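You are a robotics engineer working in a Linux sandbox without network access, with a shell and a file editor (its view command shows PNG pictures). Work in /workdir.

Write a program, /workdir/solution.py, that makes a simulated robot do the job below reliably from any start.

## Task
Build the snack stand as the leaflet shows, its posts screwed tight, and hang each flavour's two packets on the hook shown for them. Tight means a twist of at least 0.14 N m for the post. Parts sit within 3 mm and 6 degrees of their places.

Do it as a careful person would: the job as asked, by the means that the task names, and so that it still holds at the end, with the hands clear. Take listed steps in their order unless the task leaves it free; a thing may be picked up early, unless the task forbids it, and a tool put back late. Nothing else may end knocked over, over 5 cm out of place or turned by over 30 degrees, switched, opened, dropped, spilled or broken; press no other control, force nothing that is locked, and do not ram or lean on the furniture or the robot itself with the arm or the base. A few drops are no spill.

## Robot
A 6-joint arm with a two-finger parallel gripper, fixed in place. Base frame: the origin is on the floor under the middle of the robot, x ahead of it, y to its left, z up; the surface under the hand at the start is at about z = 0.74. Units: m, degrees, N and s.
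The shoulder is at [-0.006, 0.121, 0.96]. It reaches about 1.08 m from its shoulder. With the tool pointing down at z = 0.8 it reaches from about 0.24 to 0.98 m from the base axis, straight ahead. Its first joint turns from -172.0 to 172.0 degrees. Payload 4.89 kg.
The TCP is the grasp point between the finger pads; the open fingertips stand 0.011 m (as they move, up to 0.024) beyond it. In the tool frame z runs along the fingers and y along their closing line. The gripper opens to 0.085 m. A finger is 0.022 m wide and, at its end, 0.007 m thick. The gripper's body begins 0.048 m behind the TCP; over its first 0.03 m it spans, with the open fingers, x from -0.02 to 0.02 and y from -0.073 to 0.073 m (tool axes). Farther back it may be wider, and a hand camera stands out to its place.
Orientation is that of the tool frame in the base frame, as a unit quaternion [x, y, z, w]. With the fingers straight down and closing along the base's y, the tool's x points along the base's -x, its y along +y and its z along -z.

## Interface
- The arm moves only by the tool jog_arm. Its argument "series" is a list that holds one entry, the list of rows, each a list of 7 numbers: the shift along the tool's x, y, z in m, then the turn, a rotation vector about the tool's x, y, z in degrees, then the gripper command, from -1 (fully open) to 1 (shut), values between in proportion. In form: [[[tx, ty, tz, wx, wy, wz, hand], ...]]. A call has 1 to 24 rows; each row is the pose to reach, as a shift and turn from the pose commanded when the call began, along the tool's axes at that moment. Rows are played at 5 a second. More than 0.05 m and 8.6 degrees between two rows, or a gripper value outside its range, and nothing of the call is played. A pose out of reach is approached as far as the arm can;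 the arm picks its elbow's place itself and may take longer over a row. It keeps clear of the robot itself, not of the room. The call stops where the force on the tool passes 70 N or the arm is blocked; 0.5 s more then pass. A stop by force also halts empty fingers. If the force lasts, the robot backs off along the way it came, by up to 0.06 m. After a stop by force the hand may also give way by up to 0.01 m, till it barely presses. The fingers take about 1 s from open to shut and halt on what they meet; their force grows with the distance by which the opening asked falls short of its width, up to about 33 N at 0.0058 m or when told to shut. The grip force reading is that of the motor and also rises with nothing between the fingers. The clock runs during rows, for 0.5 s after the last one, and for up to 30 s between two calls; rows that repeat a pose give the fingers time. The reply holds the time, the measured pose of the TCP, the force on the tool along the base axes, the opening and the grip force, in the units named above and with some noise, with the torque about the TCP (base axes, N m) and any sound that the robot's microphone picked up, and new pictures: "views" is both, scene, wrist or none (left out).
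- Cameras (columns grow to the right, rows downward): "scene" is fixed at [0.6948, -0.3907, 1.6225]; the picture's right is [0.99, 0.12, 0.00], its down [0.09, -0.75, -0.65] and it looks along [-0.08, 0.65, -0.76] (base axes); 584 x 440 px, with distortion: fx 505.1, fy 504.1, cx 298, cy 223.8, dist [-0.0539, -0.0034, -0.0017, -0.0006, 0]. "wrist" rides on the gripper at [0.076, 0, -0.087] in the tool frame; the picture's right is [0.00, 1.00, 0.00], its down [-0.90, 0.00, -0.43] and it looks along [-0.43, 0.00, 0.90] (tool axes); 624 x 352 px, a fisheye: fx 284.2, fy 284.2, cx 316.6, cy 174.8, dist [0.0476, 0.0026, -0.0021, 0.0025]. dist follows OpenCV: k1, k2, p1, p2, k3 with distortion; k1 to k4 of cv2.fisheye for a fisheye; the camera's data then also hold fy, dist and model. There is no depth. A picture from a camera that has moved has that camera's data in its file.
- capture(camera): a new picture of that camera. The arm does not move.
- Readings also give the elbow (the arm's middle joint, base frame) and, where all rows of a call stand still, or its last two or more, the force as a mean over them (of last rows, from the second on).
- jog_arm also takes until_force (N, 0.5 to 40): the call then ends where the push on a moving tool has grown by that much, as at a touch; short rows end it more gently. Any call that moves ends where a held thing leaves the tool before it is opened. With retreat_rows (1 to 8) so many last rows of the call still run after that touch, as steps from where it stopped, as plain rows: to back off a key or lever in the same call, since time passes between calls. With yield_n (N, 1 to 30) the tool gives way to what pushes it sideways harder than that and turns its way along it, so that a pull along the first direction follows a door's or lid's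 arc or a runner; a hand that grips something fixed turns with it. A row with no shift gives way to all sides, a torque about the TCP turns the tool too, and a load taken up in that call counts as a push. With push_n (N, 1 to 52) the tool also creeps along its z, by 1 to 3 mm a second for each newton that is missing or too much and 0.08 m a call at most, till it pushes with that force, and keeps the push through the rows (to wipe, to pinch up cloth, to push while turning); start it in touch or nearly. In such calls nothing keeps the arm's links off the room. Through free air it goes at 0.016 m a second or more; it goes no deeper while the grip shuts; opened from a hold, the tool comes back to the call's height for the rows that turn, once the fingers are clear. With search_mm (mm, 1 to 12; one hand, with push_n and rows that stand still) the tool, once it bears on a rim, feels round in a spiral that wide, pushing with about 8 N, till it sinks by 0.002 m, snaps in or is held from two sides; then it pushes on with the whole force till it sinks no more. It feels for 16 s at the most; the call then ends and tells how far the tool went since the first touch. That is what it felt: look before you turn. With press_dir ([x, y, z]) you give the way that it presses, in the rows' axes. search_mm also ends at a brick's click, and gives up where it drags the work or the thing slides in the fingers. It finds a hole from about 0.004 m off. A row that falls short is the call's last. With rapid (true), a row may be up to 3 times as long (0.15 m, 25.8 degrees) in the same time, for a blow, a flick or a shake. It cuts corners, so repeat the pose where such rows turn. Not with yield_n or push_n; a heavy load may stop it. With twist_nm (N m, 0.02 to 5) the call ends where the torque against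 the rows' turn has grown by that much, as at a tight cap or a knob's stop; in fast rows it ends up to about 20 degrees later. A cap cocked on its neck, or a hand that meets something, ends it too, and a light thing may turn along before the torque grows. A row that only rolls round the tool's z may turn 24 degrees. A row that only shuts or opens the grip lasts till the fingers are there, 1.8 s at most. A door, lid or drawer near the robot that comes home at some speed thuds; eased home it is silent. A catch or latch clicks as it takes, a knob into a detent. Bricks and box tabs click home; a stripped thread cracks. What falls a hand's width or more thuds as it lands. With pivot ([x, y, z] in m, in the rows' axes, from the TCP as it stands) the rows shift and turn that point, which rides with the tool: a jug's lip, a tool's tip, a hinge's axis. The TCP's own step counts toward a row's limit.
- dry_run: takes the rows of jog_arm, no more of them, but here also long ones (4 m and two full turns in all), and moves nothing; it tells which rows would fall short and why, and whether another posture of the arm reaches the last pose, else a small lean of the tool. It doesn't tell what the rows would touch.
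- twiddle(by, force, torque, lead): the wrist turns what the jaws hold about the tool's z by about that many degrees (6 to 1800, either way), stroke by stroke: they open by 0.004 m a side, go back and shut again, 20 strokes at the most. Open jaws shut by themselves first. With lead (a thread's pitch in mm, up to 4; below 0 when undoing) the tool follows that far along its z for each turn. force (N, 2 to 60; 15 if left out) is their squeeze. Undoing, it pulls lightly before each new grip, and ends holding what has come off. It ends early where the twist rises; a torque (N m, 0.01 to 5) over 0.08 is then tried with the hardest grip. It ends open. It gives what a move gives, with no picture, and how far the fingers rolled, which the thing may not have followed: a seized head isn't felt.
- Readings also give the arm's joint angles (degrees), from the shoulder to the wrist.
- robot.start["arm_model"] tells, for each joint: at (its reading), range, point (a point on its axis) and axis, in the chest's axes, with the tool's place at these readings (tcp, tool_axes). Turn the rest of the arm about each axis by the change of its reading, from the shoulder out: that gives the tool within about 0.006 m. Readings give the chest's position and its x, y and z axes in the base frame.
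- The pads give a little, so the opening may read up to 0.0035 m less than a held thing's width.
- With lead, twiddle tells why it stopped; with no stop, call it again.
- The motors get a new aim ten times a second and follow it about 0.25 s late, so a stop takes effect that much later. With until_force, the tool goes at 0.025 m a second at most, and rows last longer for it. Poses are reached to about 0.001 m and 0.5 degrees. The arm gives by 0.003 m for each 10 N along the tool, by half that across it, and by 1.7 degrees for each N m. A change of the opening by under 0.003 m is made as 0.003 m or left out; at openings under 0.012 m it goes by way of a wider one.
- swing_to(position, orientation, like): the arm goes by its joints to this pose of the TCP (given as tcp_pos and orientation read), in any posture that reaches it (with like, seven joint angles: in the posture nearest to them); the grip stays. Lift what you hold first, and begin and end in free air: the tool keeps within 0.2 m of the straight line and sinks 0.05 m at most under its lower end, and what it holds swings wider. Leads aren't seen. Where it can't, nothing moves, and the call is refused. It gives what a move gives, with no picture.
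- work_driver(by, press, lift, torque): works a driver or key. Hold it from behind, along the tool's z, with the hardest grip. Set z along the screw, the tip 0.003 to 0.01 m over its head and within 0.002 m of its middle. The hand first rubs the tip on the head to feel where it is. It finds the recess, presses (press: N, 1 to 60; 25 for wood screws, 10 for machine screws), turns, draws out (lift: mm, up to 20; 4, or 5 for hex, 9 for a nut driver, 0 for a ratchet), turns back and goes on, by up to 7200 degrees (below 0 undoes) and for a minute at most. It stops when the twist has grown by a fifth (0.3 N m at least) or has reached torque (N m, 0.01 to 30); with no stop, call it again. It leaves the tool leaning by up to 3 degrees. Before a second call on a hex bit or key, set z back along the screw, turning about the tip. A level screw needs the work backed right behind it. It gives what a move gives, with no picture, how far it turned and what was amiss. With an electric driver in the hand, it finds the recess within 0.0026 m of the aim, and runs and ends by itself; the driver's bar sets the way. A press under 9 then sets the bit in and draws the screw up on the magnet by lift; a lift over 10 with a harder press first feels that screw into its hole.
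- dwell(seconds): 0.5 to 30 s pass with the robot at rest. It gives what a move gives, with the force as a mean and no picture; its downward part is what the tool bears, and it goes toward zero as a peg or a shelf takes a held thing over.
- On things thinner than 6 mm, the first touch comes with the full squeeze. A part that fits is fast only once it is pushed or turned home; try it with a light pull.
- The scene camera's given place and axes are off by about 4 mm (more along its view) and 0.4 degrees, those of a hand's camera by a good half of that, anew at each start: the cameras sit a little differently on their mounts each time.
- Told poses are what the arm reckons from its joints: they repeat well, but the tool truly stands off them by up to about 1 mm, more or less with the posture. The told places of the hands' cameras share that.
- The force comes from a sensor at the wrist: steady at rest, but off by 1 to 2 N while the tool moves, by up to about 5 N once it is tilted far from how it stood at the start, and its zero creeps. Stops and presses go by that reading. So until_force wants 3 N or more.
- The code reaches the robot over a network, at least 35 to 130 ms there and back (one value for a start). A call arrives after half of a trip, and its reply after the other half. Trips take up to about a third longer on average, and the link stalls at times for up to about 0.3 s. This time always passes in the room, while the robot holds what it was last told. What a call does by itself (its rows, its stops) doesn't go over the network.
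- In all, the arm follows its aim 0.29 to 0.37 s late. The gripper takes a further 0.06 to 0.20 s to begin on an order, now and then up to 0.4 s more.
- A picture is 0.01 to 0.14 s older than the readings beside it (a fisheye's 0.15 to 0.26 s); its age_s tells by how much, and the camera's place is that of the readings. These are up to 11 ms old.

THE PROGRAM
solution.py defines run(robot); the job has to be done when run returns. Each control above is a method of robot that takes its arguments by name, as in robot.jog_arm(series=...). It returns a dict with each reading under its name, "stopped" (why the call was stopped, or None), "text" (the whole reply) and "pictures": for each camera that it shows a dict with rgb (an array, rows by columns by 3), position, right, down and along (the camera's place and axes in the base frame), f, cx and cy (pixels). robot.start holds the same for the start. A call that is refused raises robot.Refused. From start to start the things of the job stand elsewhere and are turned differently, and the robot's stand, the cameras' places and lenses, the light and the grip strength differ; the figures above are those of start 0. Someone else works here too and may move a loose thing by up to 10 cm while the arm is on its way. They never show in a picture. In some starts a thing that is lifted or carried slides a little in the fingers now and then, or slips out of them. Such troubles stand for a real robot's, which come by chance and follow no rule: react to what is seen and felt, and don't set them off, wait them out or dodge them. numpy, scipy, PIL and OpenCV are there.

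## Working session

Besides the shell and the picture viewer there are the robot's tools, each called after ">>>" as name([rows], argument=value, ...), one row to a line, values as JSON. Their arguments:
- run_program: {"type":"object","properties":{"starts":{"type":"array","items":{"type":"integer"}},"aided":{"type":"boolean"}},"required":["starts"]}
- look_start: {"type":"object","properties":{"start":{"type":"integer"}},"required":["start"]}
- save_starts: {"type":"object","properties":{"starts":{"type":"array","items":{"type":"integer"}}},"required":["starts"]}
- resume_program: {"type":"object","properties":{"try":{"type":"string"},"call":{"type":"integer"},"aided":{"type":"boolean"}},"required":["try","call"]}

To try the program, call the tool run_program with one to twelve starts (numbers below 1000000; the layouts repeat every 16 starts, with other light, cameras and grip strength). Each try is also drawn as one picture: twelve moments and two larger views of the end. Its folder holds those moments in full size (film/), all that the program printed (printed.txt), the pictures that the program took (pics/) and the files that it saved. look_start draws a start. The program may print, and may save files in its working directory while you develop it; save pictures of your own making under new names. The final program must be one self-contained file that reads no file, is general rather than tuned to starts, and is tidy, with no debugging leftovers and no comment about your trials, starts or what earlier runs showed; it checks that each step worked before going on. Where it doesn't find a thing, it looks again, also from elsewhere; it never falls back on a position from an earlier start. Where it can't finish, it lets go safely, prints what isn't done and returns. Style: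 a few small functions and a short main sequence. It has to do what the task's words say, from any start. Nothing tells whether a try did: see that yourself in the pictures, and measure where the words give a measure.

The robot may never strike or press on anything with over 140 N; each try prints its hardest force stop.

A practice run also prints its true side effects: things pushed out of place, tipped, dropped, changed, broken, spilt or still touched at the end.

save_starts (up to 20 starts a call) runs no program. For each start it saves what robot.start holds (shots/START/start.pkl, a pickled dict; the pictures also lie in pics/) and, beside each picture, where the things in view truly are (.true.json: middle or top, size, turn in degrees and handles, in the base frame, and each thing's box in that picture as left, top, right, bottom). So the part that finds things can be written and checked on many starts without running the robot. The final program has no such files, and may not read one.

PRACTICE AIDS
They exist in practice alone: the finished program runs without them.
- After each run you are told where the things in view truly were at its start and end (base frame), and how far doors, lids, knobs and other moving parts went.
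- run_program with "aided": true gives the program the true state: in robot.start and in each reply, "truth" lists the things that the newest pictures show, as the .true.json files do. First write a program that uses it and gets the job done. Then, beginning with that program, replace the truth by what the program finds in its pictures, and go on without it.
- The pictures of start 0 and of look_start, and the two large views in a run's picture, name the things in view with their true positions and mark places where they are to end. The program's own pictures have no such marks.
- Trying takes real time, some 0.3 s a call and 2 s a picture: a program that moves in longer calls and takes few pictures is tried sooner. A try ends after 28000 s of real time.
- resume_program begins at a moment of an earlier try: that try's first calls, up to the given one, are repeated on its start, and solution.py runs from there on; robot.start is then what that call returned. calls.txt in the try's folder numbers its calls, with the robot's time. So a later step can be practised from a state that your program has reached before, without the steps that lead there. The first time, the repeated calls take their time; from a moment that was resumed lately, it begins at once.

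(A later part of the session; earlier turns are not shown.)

```bash
cd /workdir; cat src/f_plan.py src/g_bench.py
```

```text
# ---------------------------------------------------------------- planning

# The camera, the housing opposite it and the wrist, in the tool's frame.
BULK = [box(None, (30, 97), (-16, 16), (-122, -76)), box(None, (-58, -30), (-25, 25), (-135, -74)),
        rod(None, (0, 0, -72), (0, 0, -300), 84)]
MARGINS = {"leaflet": 20, "rail": 0.2, **dict.fromkeys((*FLAT, "sign"), 0.5)}
ROAM = 0.38  # the hand strays no farther from the way to the foot or a board: walls may be near
ROUGH = 20  # a grasp that costs this much only serves to set a thing down another way


@lru_cache(None)
def hand_corners(opening):
    return np.concatenate([part.corners for part in hand_parts(opening) + BULK])


class Grasp:
    """A way to hold a thing: the fingertips go bite millimetres past a point on it, turned and tilted."""

    def __init__(self, kind, point, yaw, tilt, width, bite, cost, roll=0):
        self.kind, self.width, self.cost = kind, width, cost
        self.closing = width - 5.5 if kind in FLAVOURS and width > 6 else 0
        self.opening, self.release = width + (10 if width > 50 else 16), max(width + 8, 14)
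        tip = fingertip(self.closing or width)
        self.tool = shift(*point) @ turn("z", yaw) @ turn("y", tilt) @ DOWN @ turn("z", roll) @ shift(z=bite - tip)
        if kind in FLAVOURS and abs(unit(carry(self.tool, EYE) - HOLE * MM * UP)[1]) < 0.4:
            self.cost += ROUGH  # seen edge on, the hole cannot be measured

    @cached_property
    def back(self):
        """The step back along the fingers that takes them clear of the thing."""
        points = Thing(self.kind, inverse(self.tool)).skin() / MM
        return shift(z=points[abs(points[:, 0]) < 14, 2].min() - fingertip(self.opening) - 14)

    @cached_property
    def clean(self):
        """Whether the hand touches the thing only with its pads."""
        thing, parts = Thing(self.kind, inverse(self.tool)), hand_parts(self.width + 2) + BULK
        hand = Thing("hand", pose(), parts)
        return min(hand.distances(thing.skin()).min(), thing.distances(hand_corners(self.width + 2)).min()) > 0.3


def packet_grasps(kind):
    from_top = [Grasp(kind, (0, y, 96), yaw, tilt, 58, 8, abs(tilt) / 10 + abs(y) / 10)
                for y, yaw, tilt in grid((0, -3, 3), (90, 270), (0, -15, 15, -30, 30, -45, 45))]
    by_seal = [Grasp(kind, (0, 0, 98), yaw, tilt, 2, 8, 10 + abs(tilt) / 10)
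               for yaw, tilt in grid((0, 180), (0, -20, 20, -40, 40))]
    from_face = []
    leans = (-70, -53, -47, -40, -25, 0, 20, 30, 40, 50, 60, 70)
    for z, yaw, side, lean, depth in grid((7, 14, 28, 45, 62, 76), (90, 270), (-1, 1), leans, (7, 4)):
        sine, cosine = np.sin(np.radians(lean)), np.cos(np.radians(lean))
        bite = (depth - 11 * abs(sine)) / cosine  # the pads' leading corners go that deep past the middle
        point = (0, 0, z + bite * sine - 11 * cosine * np.sign(lean))
        from_face.append(Grasp(kind, point, yaw, side * (90 - lean), 58, bite, 12 - depth + abs(z - 45) / 15))
    return from_top + by_seal + from_face


# For things that have fallen over, as (points, yaws, tilts, width, bites, rolls).
# The rail is stood up by its middle pips, the sign by a socket.
ALL_ROUND = range(-165, 181, 15)
PINCHES = {
    "post": [([(0, 0, 122)], range(0, 360, 30), (-90, -55, -45, 45, 55, 90), 25, (3, 5, 9), 0)],
    "hook": [(grid(0, 0, (10, 14)), (0, 180), range(-90, 91, 15), 5, (-2, -0.5, 2, 4, 7), 0),
             (grid(0, (0, -3), (-6, 0)), (90, 270), ALL_ROUND, 18, (-2, 1, 4, 7), 0)],
    "rail": [([(0, -y * 5.1, 30.2)], 90 * y, 62, 29, 0, 0) for y in (-1, 1)]
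    + [(grid((-40, 40), 0, 10), 90, (-90, 90), 20, 5, (-90, 90))],
    "sign": [(grid(ENDS, 0, 5.6), (90, 270), 62, 17, (1, 2.5), 0),
             (grid((-50, 0, 50), 0, 46.5), 90, (-90, 90), 53, 1, (-90, 90))],
    **dict.fromkeys(FLAVOURS, [(grid((-12, 12), 0, 32), (0, 180), ALL_ROUND, 17, (6, 12), 0)]),
}


@lru_cache(None)
def grasps(kind):
    rough = [Grasp(kind, point, yaw, tilt, width, bite, ROUGH + (12 - bite) / 3, roll)
             for points, yaws, tilts, width, bites, rolls in PINCHES[kind] for point in points
             for yaw, tilt, bite, roll in grid(yaws, tilts, bites, rolls)]
    if kind == "post":
        usual = [Grasp(kind, (0, 0, 122), yaw, tilt, 25, 13, abs(tilt) / 10)
                 for yaw, tilt in grid(range(0, 360, 30), (0, -10, 10, -20, 20, -30, 30, -45, 45))]
    elif kind == "hook":
        usual = [Grasp(kind, (0, 0, 10), yaw, tilt, 18 if yaw % 180 else 5, 4, abs(tilt) / 10 + yaw % 180 / 60)
                 for yaw, tilt in grid((0, 90, 180, 270), (0, -15, 15))]
    elif kind in ("rail", "sign"):
        height, width, bite = (10, 6, 5) if kind == "rail" else (58, 4, 12)
        usual = [Grasp(kind, (x if yaw else -x, 0, height), yaw, tilt, width, bite, abs(tilt) / 10 + (50 - x) / 25)
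                 for x, yaw, tilt in grid((50, 0, -50), (0, 180), (0, -15, 15, -30, 30))]
    else:
        usual = packet_grasps(kind)
    return usual + [grasp for grasp in rough if grasp.clean]


class Goal:
    """Where a thing is to go: its poses on the way in, from a look at a distance to its rest, on a base."""

    def __init__(self, way, base=None, seat=None, cost=0):
        self.way, self.base, self.seat, self.cost = way, base, seat, cost

    def poses(self):
        return [self.base.pose @ step for step in self.way] if self.base else self.way


class Room:
    """Tells where the hand and the wrist may go among the things."""

    def __init__(self, stand, others, ceiling):
        self.stand, self.others, self.things, self.ceiling = stand, others, stand + others, ceiling
        self.margins = [-1 if thing.kind in FLAVOURS and thing in stand else MARGINS.get(thing.kind, 1.5)
                        for thing in self.things]
        self.skins = [thing.skin() for thing in self.things]
        self.bounds = [(skin.min(0) - 0.06, skin.max(0) + 0.06) for skin in self.skins]
        self.ways = np.concatenate([np.linspace((0, 0), thing.pose[:2, 3], 8)
                                    for thing in self.things if thing.kind in FLAT])

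    def allows(self, tool, opening, apart_from=None):
        posture, corners = Posture(tool), carry(tool, hand_corners(opening))
        wrist = np.r_[posture.wrist, (posture.wrist[1:] + posture.wrist[:-1]) / 2]
        hand, both = Thing("hand", tool, hand_parts(opening) + BULK), np.r_[corners, wrist]
        if (not posture.possible or corners[:, 2].min() < TABLE or wrist[:, 2].min() < TABLE + 0.07
                or np.linalg.norm(both[::4, None, :2] - self.ways, axis=2).min(1).max() > ROAM):
            return False
        for thing, margin, skin, (low, high) in zip(self.things, self.margins, self.skins, self.bounds):
            if thing is not apart_from and (both.max(0) > low).all() and (both.min(0) < high).all():
                gaps = (hand.distances(skin).min(), thing.distances(corners).min(),
                        np.linalg.norm(skin[:, None] - wrist, axis=2).min() / MM - 60)
                if min(gaps) < margin:
                    return False
        return True

    def allows_leaving(self, tool, grasp, opening, apart_from=None):
        """Whether the open hand can draw back from this pose and rise."""
        way = [tool, tool @ twist(untwist(grasp.back) / 2), tool @ grasp.back]
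        return (all(self.allows(step, opening, apart_from) for step in way)
                and all(self.allows(step, opening, apart_from)
                        for step in ascent(way[-1], hand_corners(opening), self.ceiling)[1:]))

    def allows_taking(self, thing, grasp):
        tool, closed = thing.pose @ grasp.tool, round(grasp.closing or grasp.width)
        return (all(self.allows(shift(z=z) @ tool, closed, thing) for z in (0, 30))
                and self.allows_leaving(tool, grasp, grasp.opening))

    def allows_putting(self, thing, grasp, goal, held):
        """held is the tool's pose in the thing's frame."""
        tools = [step @ held for step in goal.poses()]
        swept = np.concatenate([Thing(thing.kind, step).skin() for step in goal.poses()[:2]])
        return (all(Posture(tool).possible for tool in tools)
                and all(other.distances(swept).min() > 3 for other in self.others if other is not thing)
                and all(self.allows(tool, round(grasp.closing or grasp.width), thing) for tool in tools[::-1])
                and self.allows_leaving(tools[-1], grasp, grasp.release, thing))

    def allows_righting(self, thing, goal):
        """Whether a thing laid down there could next be taken so as to be stood up."""
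        laid = Thing(thing.kind, goal.poses()[-1])
        room = Room(self.stand, [laid if other is thing else other for other in self.others], self.ceiling)
        steep = STEEP if thing.kind in ("rail", "sign") else -0.6
        return any(grasp.tool[2, 2] < steep and room.allows_taking(laid, grasp) for grasp in grasps(thing.kind))

    def plan(self, choices):
        """The cheapest thing, grasp and goal that work together, out of (thing, goals) pairs."""
        options = []
        for thing, goals in choices:
            ends = [(goal, goal.poses()[-1]) for goal in goals]
            for grasp in grasps(thing.kind):
                taking = Posture(thing.pose @ grasp.tool)
                for goal, end in ends if taking.possible else ():
                    if end[2] @ grasp.tool[:, 2] < STEEP and not (goal.seat and grasp.cost >= ROUGH):
                        putting = Posture(end @ grasp.tool)
                        strain = taking.strain + putting.strain + abs(taking.roll - putting.roll) / 1000
                        options += [(grasp.cost + goal.cost + strain, thing, grasp, goal)] * putting.possible
        allows_taking, allows_righting = lru_cache(None)(self.allows_taking), lru_cache(None)(self.allows_righting)
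        for _, thing, grasp, goal in sorted(options, key=lambda option: option[0]):
            if (allows_taking(thing, grasp) and self.allows_putting(thing, grasp, goal, grasp.tool)
                    and (goal.poses()[-1][2, 2] > 0.9 or allows_righting(thing, goal))):
                return thing, grasp, goal
        return None


# ---------------------------------------------------------------- keeping track of the things

COUNTS = {**dict.fromkeys(FIXTURES, 1), "post": 2, "rail": 1, "sign": 1, "hook": 3, **dict.fromkeys(FLAVOURS, 2)}
# Where the camera looks from, as (yaw, pitch, distance): on a tour, round a place, and close to one thing.
TOUR = {"hook board": [(-20, 0, 0.37), (40, -10, 0.35)],
        "foot": [(110, 0, 0.36), (10, 20, 0.4), (0, -15, 0.33), (-110, 0, 0.36)],
        "packet board": [(-90, 0, 0.42), (-30, 10, 0.42), (30, 0, 0.42), (90, 0, 0.42)]}
ROUND = [(-100, 0, 0.38), (-45, 15, 0.38), (0, -15, 0.38), (45, 15, 0.38), (100, 0, 0.38)]
CLOSE = [(120, 5, 0.26), (40, 10, 0.26), (0, -20, 0.23), (-40, 10, 0.26), (-120, 5, 0.26)]
# How things may be set down on the table, as (cost, turn): upright, or lying on the way there.
# The raised sign leaves space for the fingers that hold it by a socket.
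PARKED = {
    "post": [(0, shift())],
    "rail": [(0, shift()), (10, turn("x", 90)), (10, turn("x", -90))],
    "sign": [(0, shift()), (5, shift(z=5.5)), (10, turn("x", 97)), (10, turn("x", -97))],
    "hook": [(0, turn("x", 7)), (10, turn("x", -90)), (10, turn("y", 90)), (10, turn("y", -90))],
    **dict.fromkeys(FLAVOURS, [(0, shift())] + [(10, turn("x", side) @ shift(z=-54)) for side in (-90, 90)]),
}


class Bench:
    """The things on the table as last seen, and the hand that moves among them."""

    def __init__(self, robot):
        self.arm, self.lens = Arm(robot), Lens()
        self.stand, self.others = [], []  # the stand begins with its foot
        self.table = None  # a chart of the whole table
        self.target = None  # the thing that was handled or inspected last
        self.grasp = self.hold = None  # hold is the tool's pose in the target's frame while it is held

    @property
    def things(self):
        return self.stand + self.others

    def missing(self):
        counts = {kind: count - sum(thing.kind == kind for thing in self.things) for kind, count in COUNTS.items()}
        return {kind: count for kind, count in counts.items() if count > 0}

    def forget(self, thing):
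        self.others = [other for other in self.others if other is not thing]

    def ceiling(self):
        """The height above which everything but the leaflet is cleared."""
        crowned = any(thing.kind == "sign" and thing.point()[2] > TABLE + 0.1 for thing in self.things)
        return TABLE + (0.26 if crowned else 0.205)

    def room(self, *more, without=()):
        return Room(self.stand, [thing for thing in (*self.others, *more) if thing not in without], self.ceiling())

    def load(self):
        """Points of the hand and of what it holds, in the tool's frame."""
        held = [carry(inverse(self.hold), part.corners) for part in self.target.parts] if self.arm.carried else []
        return np.concatenate([hand_corners(self.arm.opening), *held])

    def rise(self):
        self.arm.follow(ascent(self.arm.aim, self.load(), self.ceiling()), stride=30)

    def travel(self, tool, opening=None, descend=True):
        """Goes up, across above everything, and down to the pose."""
        self.rise()
        self.arm.opening = opening or self.arm.opening
        load, height = self.load(), self.ceiling()
        down = ascent(lifted(tool, load, 0), load, height)[::-1]
        self.arm.follow([lifted(step, load, height) for step in crossing(self.arm.aim, down[0])])
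        if descend:
            self.arm.follow(down, stride=30)

    def look(self):
        return View(self.arm.picture(), self.lens)

    def view(self, point, yaw, pitch, distance, room=None):
        """A picture of a point, toward the bearing yaw as far as there is space; from low down only in a room."""
        aside, corners = (yaw - bearing(point) + 180) % 360 - 180, hand_corners(WIDE)
        for share in (1, 0.75, 0.5, 0.25, 0):
            tool = turn("z", bearing(point) + share * aside) @ DOWN @ turn("y", -pitch)
            tool[:3, 3] = point - tool[:3, :3] @ (EYE + distance * SIGHT)
            tool = lifted(rolled(tool, np.clip(Posture(tool).roll, -150, 150)), corners, TABLE + 0.13)
            way = ascent(tool, corners, self.ceiling())
            if not self.stand or self.room().allows(way[-1], WIDE):
                break
        self.travel(tool, WIDE, descend=room and all(room.allows(step, WIDE) for step in way))
        return self.look()

    def views(self, point, stations, turned=0, room=None):
        return [self.view(point, bearing(point) + yaw + turned, *rest, room) for yaw, *rest in stations]

    def tour(self, turned=0):
        return [view for kind, stations in TOUR.items() for thing in self.things if thing.kind == kind
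                for view in self.views(thing.point(z=25), stations, turned)]

    def chart(self, views, centre, half):
        return Chart(views, centre, half, [thing for thing in self.things if thing.kind not in FLAT])

    def survey(self):
        """Finds the foot and the boards from high up, then everything from nearer by."""
        views = []
        for radius, bearings in ((0.75, (60, 20, -20)), (0.62, (-35, 0, 35, 68))):
            self.stand = []
            views += [self.view(carry(turn("z", yaw), np.array([radius, 0, TABLE])), yaw, 5, 0.58) for yaw in bearings]
            self.lens.balance(views)
            chart = Chart(views, (0.3, 0), 1.0)
            self.stand = find("foot", 1, chart, [])
            self.others = [thing for kind in BOARDS for thing in find(kind, 1, chart, self.stand)]
            if len(self.things) == 3:
                break
        if not self.stand:
            raise Trouble("the foot is nowhere to be seen")
        views = self.tour()
        self.lens.balance(views)
        calibrate(self.lens, self.stand[0], views)
        self.others, self.target, self.table = [], self.stand[0], Chart(views, self.stand[0].point(), 0.62)
        for kind, count in COUNTS.items():
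            self.others += find(kind, count, self.table, self.things)
        self.locate_stand(self.table)
        if self.missing():
            self.search(self.chart(views, self.stand[0].point(), 0.62))

    def search(self, chart):
        """Looks closely at what in a chart may be the missing things, and adopts the likeliest."""
        for kind, count in self.missing().items():
            if kind in FIXTURES:
                self.others += find(kind, count, Chart(chart.views, self.stand[0].point(), 0.7), self.things)
                continue
            trials = []
            for guess in find_anyhow(kind, count + 2, chart, self.things):
                if sum(share > SURE for share, _ in trials) < count:
                    views = self.views(guess.centre(), CLOSE, room=self.room(guess))
                    near = self.chart(views, guess.centre(), np.ptp(guess.skin(), axis=0).max() / 2 + 0.06)
                    known = self.things + [thing for share, thing in trials if share > SURE]
                    trials += [(thing.share, thing) for thing in find_anyhow(kind, 1, near, known)]
            self.others += best_of(trials, count, self.things)

    def move_stand(self, place):
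        step = place @ inverse(self.stand[0].pose)
        for thing in self.stand:
            thing.pose = step @ thing.pose

    def align_stand(self, views, spreads=(3, 3, 0, 0, 0, 1)):
        """Corrects the stand's place by its foot, posts and rail, and tells what share of them was found."""
        frame = [thing for thing in self.stand if thing.kind in ("foot", "post", "rail")]
        twins = [Thing(thing.kind, thing.pose) for thing in frame]
        share = measure(twins, views, [thing for thing in self.things if thing not in frame], spreads)
        if share > GONE:
            self.move_stand(twins[0].pose)
        return share

    def locate_stand(self, chart):
        """Sets the stand, with all that is on it, where and which way round it fits best."""
        known, trials = self.stand[0].pose, []
        for place in [known] + [foot.pose for _, foot in itertools.islice(guesses(chart, "foot"), 1)]:
            for yaw in (0, 180):
                self.move_stand(place @ turn("z", yaw))
                trials.append((np.nan_to_num(self.align_stand(chart.views, LEVEL)), self.stand[0].pose))
        share, place = max(trials, key=lambda trial: trial[0])
        self.move_stand(place if share > GONE else known)
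        if not share > GONE:
            raise Trouble("the stand is nowhere to be seen")

    def is_gone(self, thing, views):
        """Whether the views should show the thing where it was, and do not; follows it if it was only nudged."""
        scene, twin = [other for other in self.things[1:] if other is not thing], Thing(thing.kind, thing.pose)
        share = measure([Thing(thing.kind, thing.pose)], views, scene, (1, 1, 1, 1, 1, 1), reaches=(3, 2))
        nudged = fit(twin, views, scene, LEVEL if thing.kind in FIXTURES else LOOSE) > max(share + 0.1, 0.6)
        if nudged and not overlaps(twin, [other for other in scene if other.kind == thing.kind]):
            thing.pose = twin.pose
            return False
        return share < GONE

    def review(self, place=None, turned=0):
        """Looks round a place, or over the whole table, for whatever is no longer where it was."""
        if place is None:
            centre, half, views = self.stand[0].point(), 0.62, self.tour(turned)
        else:
            centre, half = np.r_[place[:2], TABLE + 0.02], 0.3
            views = self.views(centre, ROUND, turned)
        if np.linalg.norm(self.stand[0].point() - centre) < 0.25:
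            self.locate_stand(Chart(views, self.stand[0].point(), 0.3))
        self.others = [thing for thing in self.others if not self.is_gone(thing, views)]
        self.search(self.chart(views, centre, half))

    def parkings(self, thing, shunned=()):
        """Goals on the bare table, well within reach and away from the stand and the shunned things."""
        chart = self.table
        bare = (cv2.blur(chart.level("table", 0), (5, 5)) > 130).astype(np.uint8)
        for other in self.things:
            if other is not thing:
                cells = cv2.convexHull(((other.skin() - chart.origin)[:, 1::-1] / chart.CELL).astype(np.int32))
                cv2.fillConvexPoly(bare, cells, 0)
                cv2.polylines(bare, [cells], True, 0, 40 if other.kind == "foot" or other in shunned else 1)
        gaps = cv2.distanceTransform(bare, cv2.DIST_L2, 5) * chart.CELL
        spots = chart.origin + np.argwhere(gaps[::6, ::6, None] > 0.03) * 6 * chart.CELL
        spots = spots[abs(np.linalg.norm(spots[:, :2], axis=1) - 0.66) < 0.17]
        goals = []
        for (cost, rest), yaw in itertools.product(PARKED[thing.kind], range(0, 360, 30)):
            turned = turn("z", yaw) @ shift(z=-(Thing(thing.kind, pose()).skin() @ rest[2, :3]).min() / MM) @ rest
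            cells = (spots[:, None] + Thing(thing.kind, turned).skin()[::7] - chart.origin)[..., :2] / chart.CELL
            room = gaps[tuple(np.clip(cells.astype(int), 0, chart.size - 1).T)].min(0)
            costs = np.linalg.norm(spots - self.stand[0].point(), axis=1) - 10 * np.minimum(room, 0.05) + 0.5
            goals += [Goal([pose(spots[i] + z * MM * UP) @ turned for z in (50, 8, 0)], cost=cost + costs[i])
                      for i in np.argsort(costs)[:37:12] if room[i] > 0.02]
        return goals
```

```bash
cd /workdir; cat src/h_hand.py src/i_job.py
```

```text
# ---------------------------------------------------------------- handling

# Offsets in millimetres to try in turn, when setting a thing on from above and when threading a packet.
NUDGES = [(0, 0), (0, 1), (0, -1), (1.5, 0), (-1.5, 0), (1.5, 2), (-1.5, -2), (-1.5, 2), (1.5, -2)]
THREADINGS = [(0, 0, 0), (0, 0, -2.5), (0, 0, 2.5), (2.5, 0, -1), (-2.5, 0, -1), (0, 0, -5)]
# How far from its place a thing may be, in millimetres, and yet be on its way in rather than caught.
SLACK = {"post": 5.5, "rail": 10, "sign": 9, "hook": 8.5, **dict.fromkeys(FLAVOURS, 10)}


def reach_for(bench, thing, grasp):
    """Brings the open fingers round a thing, after seeing that it is still there."""
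    arm, twin = bench.arm, Thing(thing.kind, thing.pose)
    bench.target, bench.grasp = thing, grasp
    bench.travel(thing.pose @ grasp.tool @ grasp.back, grasp.opening)
    views, scene = [bench.look()], [other for other in bench.things[1:] if other is not thing]
    if thing in bench.stand:
        if bench.align_stand(views, LEVEL) < GONE:
            raise Trouble("the stand is not where it was")
    elif measure([twin], views, scene, (8, 8, 0.3, 0.5, 0.5, 8)) > (GONE / 2 if thing.share > SURE else GONE):
        thing.pose = twin.pose
    else:
        bench.forget(thing)
        raise Trouble(f"the {thing.kind} is not where it was")
    thing.set_on_table()
    tool = thing.pose @ grasp.tool
    arm.settle(tool @ grasp.back)
    if arm.follow([tool], stride=4, until_force=4):
        if gap(arm.tool, tool) > 2:
            let_go(bench, grasp.opening)
            raise Trouble(f"the fingers met something at the {thing.kind}")
        arm.follow([shift(z=1.5) @ arm.aim])


def let_go(bench, opening):
    """Opens the fingers and draws them back."""
    bench.hold = None
    bench.arm.grip(opening)
    bench.arm.follow([bench.arm.aim @ bench.grasp.back], stride=10)


def take(bench, thing, grasp):
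    arm = bench.arm
    reach_for(bench, thing, grasp)
    x, _, z = carry(inverse(thing.pose @ grasp.tool), arm.tool[:3, 3]) / MM
    arm.grip(grasp.closing)
    if not arm.grips(grasp.width):
        let_go(bench, grasp.opening)
        bench.forget(thing)
        raise Trouble(f"the fingers did not close on the {thing.kind}")
    bench.hold, thing.share = grasp.tool @ shift(x, 0, z), 0
    if arm.follow([shift(z=30) @ arm.aim], stride=4, until_force=15):
        raise Trouble(f"the {thing.kind} is caught")
    arm.carried = grasp.width


def measure_held(bench, view):
    """Sees how far the thing has slid down between the pads, and how far it has swung."""
    thing, tool, soft = bench.target, view.hand.pose, bench.target.kind in FLAVOURS
    frame = tool @ turn("y", np.degrees(np.arctan2(-tool[2, 0], -tool[2, 2]))) @ shift(z=15)
    spreads = (0.5, 0.3, 4, 0.5, 8, 2) if soft else (0.3, 0.3, 3, 0.3, 2 if bench.grasp.cost >= ROUGH else 0.2, 0.1)
    scene, trials = [other for other in bench.things if other is not thing], []
    held = inverse(frame) @ tool @ inverse(bench.hold)
    for slide, swing in grid((0, 4), (0, -15, 15, -35, 35, -55, 55, -75, 75) if soft else 0):
        twin = Thing(thing.kind, frame @ shift(z=slide) @ turn("y", swing) @ held)
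        share = np.nan_to_num(measure([twin], [view], scene, spreads, frame))
        trials.append((share - slide / 60 - min(abs(swing), 35) / 250, twin.pose))
    share, where = max(trials, key=lambda trial: trial[0])
    if share > GONE / 2:
        bench.hold = inverse(where) @ tool
    thing.pose = tool @ inverse(bench.hold)


def take_aim(bench, goal):
    """Measures the held thing and its goal in one picture."""
    view = bench.look()
    measure_held(bench, view)
    swung = angle(bench.hold[:3, 2], bench.grasp.tool[:3, 2]) > 10
    if swung and not bench.room().allows_putting(bench.target, bench.grasp, goal, bench.hold):
        raise Trouble(f"the {bench.target.kind} has swung in the fingers")
    if goal.base and bench.align_stand([view]) < GONE:
        raise Trouble("the stand is not where it was")
    if goal.base and goal.base.kind == "hook":
        measure([goal.base], [view], bench.things, (0.5, 0.3, 0.3, 0.5, 0.3, 3), goal.base.pose)


def shortfall(bench, goal):
    """How far the held thing is from its rest, in millimetres along the goal's axes."""
    return carry(inverse(goal.poses()[-1]), (bench.arm.tool @ inverse(bench.hold))[:3, 3]) / MM


def touch_down(bench, goal):
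    bench.arm.follow([shift(z=-4 - shortfall(bench, goal)[2]) @ bench.arm.aim], stride=2.5, until_force=4)


def saddle(bench, goal):
    """Rubs a hook across the rail till its legs slip over, then along it till it drops between the pips."""
    along, across, _ = goal.poses()[-1][:3, :3].T * MM
    for sweep, height in [(2.5 * across, SLACK["hook"])] * 3 + [(4 * along, 2)]:
        if height < shortfall(bench, goal)[2] < (30 if height > 2 else SLACK["hook"]):
            bench.arm.rub(sweep)
            touch_down(bench, goal)


def has_gone_in(bench, goal):
    """Looks whether the held thing is as good as in its place."""
    thing, rest = bench.target, goal.poses()[-1]
    measure_held(bench, bench.look())
    mark = shift(z=HOLE if thing.kind in FLAVOURS else 0)
    return gap(thing.pose @ mark, rest @ mark) < SLACK[thing.kind] and angle(thing.pose[:3, 2], rest[:3, 2]) < 20


def put(bench, goal):
    """Feels the held thing into its place, trying again a little aside if it catches, and lets go."""
    arm, thing = bench.arm, bench.target
    hanging = goal.base and thing.kind in FLAVOURS
    bench.travel(goal.poses()[0] @ bench.hold)
    for nudge in THREADINGS if hanging else NUDGES:
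        take_aim(bench, goal)
        way = [step @ shift(*nudge) @ bench.hold for step in goal.poses()]
        arm.settle(way[1])
        arm.follow(way[2:] if hanging else [shift(z=-4) @ way[-1]], stride=2.5, until_force=4)
        if goal.base and thing.kind == "hook":
            saddle(bench, goal)
        if not goal.base or has_gone_in(bench, goal):
            break
        arm.follow([step for step in way[::-1] if gap(step, way[-1]) > gap(arm.tool, way[-1])], stride=6)
    else:
        raise Trouble(f"the {thing.kind} does not go in")
    thing.pose = goal.poses()[-1]
    thing.set_on_table(within=8)
    let_go(bench, bench.grasp.release)


def set_down(bench):
    """Lowers whatever is in the fingers till it bears, and lets go."""
    arm = bench.arm
    arm.grip(bench.grasp.closing)
    if arm.grips(max(arm.width, 2)):
        depth = carry(arm.aim, hand_corners(round(arm.width)))[:, 2].min() - TABLE
        with contextlib.suppress(Trouble):
            arm.follow([pose(-depth * UP) @ arm.aim], stride=4, until_force=3)
    bench.target.pose = arm.tool @ inverse(bench.hold)
    bench.forget(bench.target)
    let_go(bench, bench.grasp.opening)


def empty_hand(bench):
    """Parks what is still safely held, or else lets go where the hand is."""
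    arm, thing = bench.arm, bench.target
    if arm.carried and arm.grips(arm.carried):
        room, goals = bench.room(), sorted(bench.parkings(thing), key=lambda goal: goal.cost)
        goal = next((goal for goal in goals if room.allows_putting(thing, bench.grasp, goal, bench.hold)), None)
        if goal:
            put(bench, goal)
    if bench.hold is not None:
        set_down(bench)


# ---------------------------------------------------------------- the stand

RAIL = shift(0, 37.5, 139)  # the rail's place on the foot
STRADDLE = 26  # the opening for pushing a packet along a wire
HUNG = 0.42  # the share of its outline that a packet on a wire has to show


class Seat:
    """A place for one thing, which comes down through the given heights and rests on the seats below."""

    def __init__(self, name, kind, place=None, heights=(), below=()):
        self.name, self.kind, self.place, self.heights, self.below = name, kind, place, heights, below
        self.thing, self.done = None, False

    def goals(self, bench):
        yaws = {"post": range(0, 360, 30), "hook": [0]}.get(self.kind, (0, 180))
        return [Goal([self.place @ shift(z=z) @ turn("z", yaw) for z in self.heights], bench.stand[0], self)
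                for yaw in yaws]

    def sittings(self, bench):
        """The poses that a thing may have here: a load tips the rail forward on its pins."""
        return [bench.stand[0].pose @ RAIL @ turn("x", lean) @ inverse(RAIL) @ self.place for lean in (0, 3, 6)]

    def holds(self, bench, thing):
        offsets = [carry(inverse(sitting), thing.point()) / MM for sitting in self.sittings(bench)]
        return angle(thing.pose[:3, 2], UP) < 10 and any((abs(offset) < (3.5, 3, 2.7)).all() for offset in offsets)

    def shows(self, bench, views):
        """Measures the seat's thing in these views and tells whether it sits well."""
        thing, sittings = self.thing, self.sittings(bench)
        scene, twins = [other for other in bench.things if other is not thing], [Thing(self.kind, s) for s in sittings]
        shares = [np.nan_to_num(measure([twin], views, scene, (4, 4, 4, 4, 4, 4))) for twin in twins]
        if max(shares) < GONE:
            return False
        thing.pose = twins[np.argmax(shares)].pose
        seated = self.holds(bench, thing)
        if seated and self.kind != "hook":
            thing.pose = min(sittings, key=lambda sitting: gap(sitting, thing.pose))
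        return seated

    def inspect(self, bench):
        """Sees from two sides, and if need be from two more, whether the thing sits well."""
        bench.target, facing, views = self.thing, bearing(bench.stand[0].pose[:3, 1]), []
        for side, pitch in ((45, 10), (65, 22)):
            views += [bench.view(self.thing.centre(), facing + yaw, pitch, 0.25) for yaw in (-side, side)]
            share = bench.align_stand(views)
            if self.shows(bench, views):
                return True
        if share < GONE / 2:
            raise Trouble("the stand is not where it was")
        return False

    def verify(self, bench):
        if not self.inspect(bench):
            self.vacate(bench)
            raise Trouble(f"the {self.name} is not in its place")

    def mount(self, bench, thing):
        bench.forget(thing)
        bench.stand.append(thing)
        self.thing = thing

    def vacate(self, bench):
        bench.stand.remove(self.thing)
        bench.others.append(self.thing)
        self.thing, self.done = None, False

    def prepare(self, bench):
        """What is to be done before a thing is brought."""

    def finish(self, bench):
        """What is left to do once the thing is in."""


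class Stud(Seat):
    """A post's place; the post stands 5 mm higher till it is screwed down."""

    def sittings(self, bench):
        return [bench.stand[0].pose @ self.place @ shift(z=z) for z in (0, 5)]

    def finish(self, bench):
        post, room = self.thing, bench.room()
        upright = [grasp for grasp in grasps("post") if grasp.cost == 0 and room.allows_taking(post, grasp)]
        if not upright:
            raise Trouble(f"the {self.name} is out of reach")
        reach_for(bench, post, min(upright, key=lambda grasp: abs(Posture(post.pose @ grasp.tool).roll + 40)))
        tight = any(bench.arm.tighten() for _ in range(5))
        let_go(bench, bench.grasp.opening)
        if not (tight and self.inspect(bench) and gap(post.pose, self.sittings(bench)[0]) < 1):
            raise Trouble(f"the {self.name} is not screwed down tight")


class Wire(Seat):
    """A packet's place on a hook, in front of an inner packet or else next to the rail."""

    def __init__(self, name, kind, hook, inner=None):
        super().__init__(name, kind, below=[inner or hook])
        self.hook, self.inner = hook, inner

    def hole(self, packet):
        """Where a packet's hole is: aside of the wire, out along it, and above where it would hang."""
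        return carry(inverse(self.hook.thing.pose), packet.point(z=HOLE)) / MM * (1, -1, 1) + (0, 0, 14.5)

    def home(self):
        """How far out the packet should end; the nearer to the rail, the less its weight tips it."""
        return min(self.hole(self.inner.thing)[1] + 18.5, 54) if self.inner else 9.5

    def goals(self, bench):
        goals = []
        for spare, yaw in grid((0, 10), (0, 180)):
            out = max(self.home(), 22) + spare
            way = [(110, 6.3), (92, 6.3), (80, 6.3), (68, 3.5), (out, 3.5), (out, 1)]
            goals.append(Goal([shift(0, -y, z - 14.5 - HOLE) @ turn("z", yaw) for y, z in way],
                              self.hook.thing, self, spare / 2))
        return goals

    def holds(self, bench, thing):
        return (abs(self.hole(thing) - (0, 45, 0)) < (8, 45, 8)).all() and angle(thing.pose[:3, 2], UP) < 25

    def shows(self, bench, views):
        """Counts the packets along the wire."""
        packets = [seat.thing for seat in (self.inner, self) if seat]
        scene, found = [thing for thing in bench.things if thing not in packets], []
        for _ in packets:
            trials = []
            for out in range(10, 81, 7):
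                frame = pose(self.hook.thing.point(0, -out, -14.5), bench.stand[0].pose[:3, :3])
                twin = Thing(self.kind, frame @ shift(z=-HOLE))
                share = measure([twin], views, scene + found, (1.5, 5, 1.5, 5, 4, 8), frame)
                if share > HUNG and self.holds(bench, twin) and all(gap(twin.pose, t.pose) > 11 for t in found):
                    trials.append((share, twin))
            if not trials:
                return False
            found.append(max(trials, key=lambda trial: trial[0])[1])
        for packet, twin in zip(packets, sorted(found, key=lambda twin: self.hole(twin)[1])):
            packet.pose = twin.pose
        return True

    def vacate(self, bench):
        bench.stand.remove(self.thing)
        self.thing, self.done = None, False

    def prepare(self, bench):
        """Measures the hook afresh, as each packet tips it a little."""
        if self.inner:
            self.hook.inspect(bench)
        else:
            self.hook.verify(bench)

    def finish(self, bench):
        """Slides the packet home with the sides of the fingers, which straddle the wire."""
        out, home, room = self.hole(self.thing)[1], self.home(), bench.room()
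        ways = [[self.hook.thing.pose @ shift(0, -12 - y, z + fingertip(STRADDLE)) @ turn("z", yaw) @ DOWN
                 for y, z in ((out + 8, 25), (out + 8, -20), (home, -20))] for yaw in (90, 270)]
        ways = [way for way in ways if all(room.allows(tool, STRADDLE, self.thing) for tool in way)]
        if ways and out > home + 6:
            way = min(ways, key=lambda way: Posture(way[0]).strain)
            bench.travel(way[0], STRADDLE)
            bench.arm.follow(way[1:], stride=3, until_force=4)
            bench.arm.follow(way[1::-1], stride=6)
            self.verify(bench)


def leaflet_steps():
    """The seats, step by step as the leaflet shows them."""
    posts = [Stud(f"{side} post", "post", shift(x, 37.5, 9), (45, 17, 5)) for side, x in zip(("left", "right"), ENDS)]
    rail = Seat("rail", "rail", RAIL, (55, 41, 0), posts)
    hooks = [Seat(f"hook for the {colour} packets", "hook", RAIL @ shift(x, 0, 20), (40, 26, 0), [rail])
             for colour, x in zip(FLAVOURS, SEATS)]
    first = [Wire(f"first {colour} packet", colour, hook) for colour, hook in zip(FLAVOURS, hooks)]
    second = [Wire(f"second {inner.kind} packet", inner.kind, inner.hook, inner) for inner in first]
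    sign = Seat("sign", "sign", RAIL @ shift(z=20), (35, 21, 0), [rail])
    return [posts[:1], posts[1:], [rail], hooks, first, second, [sign]]


# ---------------------------------------------------------------- the job

PATIENCE = 24  # rounds without gain before giving up


def neighbours(bench, things, reach):
    """The loose things that lie within so many millimetres of these, the nearest first."""
    gaps = {other: min(thing.distances(other.skin()).min() for thing in things)
            for other in bench.others if other.kind in PARKED and other not in things}
    return sorted((other for other in gaps if gaps[other] < reach), key=gaps.get)


def clear_away(bench, things, shunned=()):
    return bench.room().plan([(thing, bench.parkings(thing, shunned)) for thing in things])


def choose(bench, seats):
    """The next move toward filling the seats: straight there or by way of the table, clearing the way if need be."""
    direct = [(thing, seat.goals(bench)) for seat in seats for thing in bench.others if thing.kind == seat.kind]
    wanted = list(dict.fromkeys(thing for thing, _ in direct))
    near = neighbours(bench, wanted + bench.stand[:1], 45)
    for detour in (False, True):
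        choices = [(thing, bench.parkings(thing)) for thing in wanted] if detour else direct
        for group in [[]] + [[other] for other in near] + [near] * (len(near) > 1):
            plan = bench.room(without=group).plan(choices)
            if plan := clear_away(bench, group, wanted) if plan and group else plan:
                return plan
    return None


def move(bench, thing, grasp, goal):
    if goal.seat:
        goal.seat.prepare(bench)
    take(bench, thing, grasp)
    put(bench, goal)
    if goal.seat:
        goal.seat.mount(bench, thing)
        goal.seat.verify(bench)


def advance(bench, seats):
    """Does the next thing for the open seats of a step; tells whether there was anything that could be done."""
    for seat in seats:
        for thing in bench.others:
            if not seat.thing and thing.kind == seat.kind and thing.share and seat.holds(bench, thing):
                seat.mount(bench, thing)
        if seat.thing:
            seat.finish(bench)
            seat.done = True
            return True
    litter = [thing for thing in neighbours(bench, bench.stand[:1], 20) if thing.kind in FLAVOURS]
    plan = seats[0].kind == "post" and clear_away(bench, litter) or choose(bench, seats)
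    if plan:
        move(bench, *plan)
    return bool(plan)


def recheck(bench, seats):
    """Makes sure of the things that could have come off: those with nothing on them that are not screwed on."""
    for seat in seats[::-1]:
        carries = any(other.thing and seat in other.below for other in seats)
        if seat.thing and not carries and not (seat.kind == "post" and seat.done):
            seat.verify(bench)


def recover(bench, seats):
    """Empties the hand, looks round where the trouble was, and checks the stand."""
    place = bench.target.centre() if bench.hold is None else bench.arm.tool[:3, 3]
    empty_hand(bench)
    bench.review(place)
    recheck(bench, seats)


def build(bench, steps):
    """Works through the steps till all is seen to be in place, or nothing has been gained for long."""
    seats, turns = sum(steps, []), itertools.cycle((35, 75, -30))
    most, patience, troubled = 0, PATIENCE, False
    while patience > 0:
        try:
            if troubled:
                recover(bench, seats)
            troubled = False
            step = next(filter(None, ([seat for seat in step if not seat.done] for step in steps)), None)
            if not step:
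                return recheck(bench, seats)
            if not advance(bench, step):
                patience -= 5
                bench.review(turned=next(turns))
        except (Trouble, ValueError) as trouble:
            print("Looking again:", trouble)
            troubled = True
        done = sum(seat.done for seat in seats)
        most, patience = max(most, done), PATIENCE if done > most else patience - 1
    raise Trouble("no more headway")


def withdraw(bench):
    """Lets go of whatever is held and lifts the hand clear."""
    for action in (empty_hand, empty_hand, Bench.rise):
        with contextlib.suppress(Trouble, ValueError):
            action(bench)


def run(robot):
    bench, steps = Bench(robot), leaflet_steps()
    try:
        bench.survey()
        build(bench, steps)
        print("The stand is built and filled.")
    except (Trouble, ValueError, robot.Refused) as trouble:
        left = [seat.name for seats in steps for seat in seats if not seat.done]
        print(f"Stopped: {trouble}. Not done: {', '.join(left) or 'the last check'}.")
    withdraw(bench)
```

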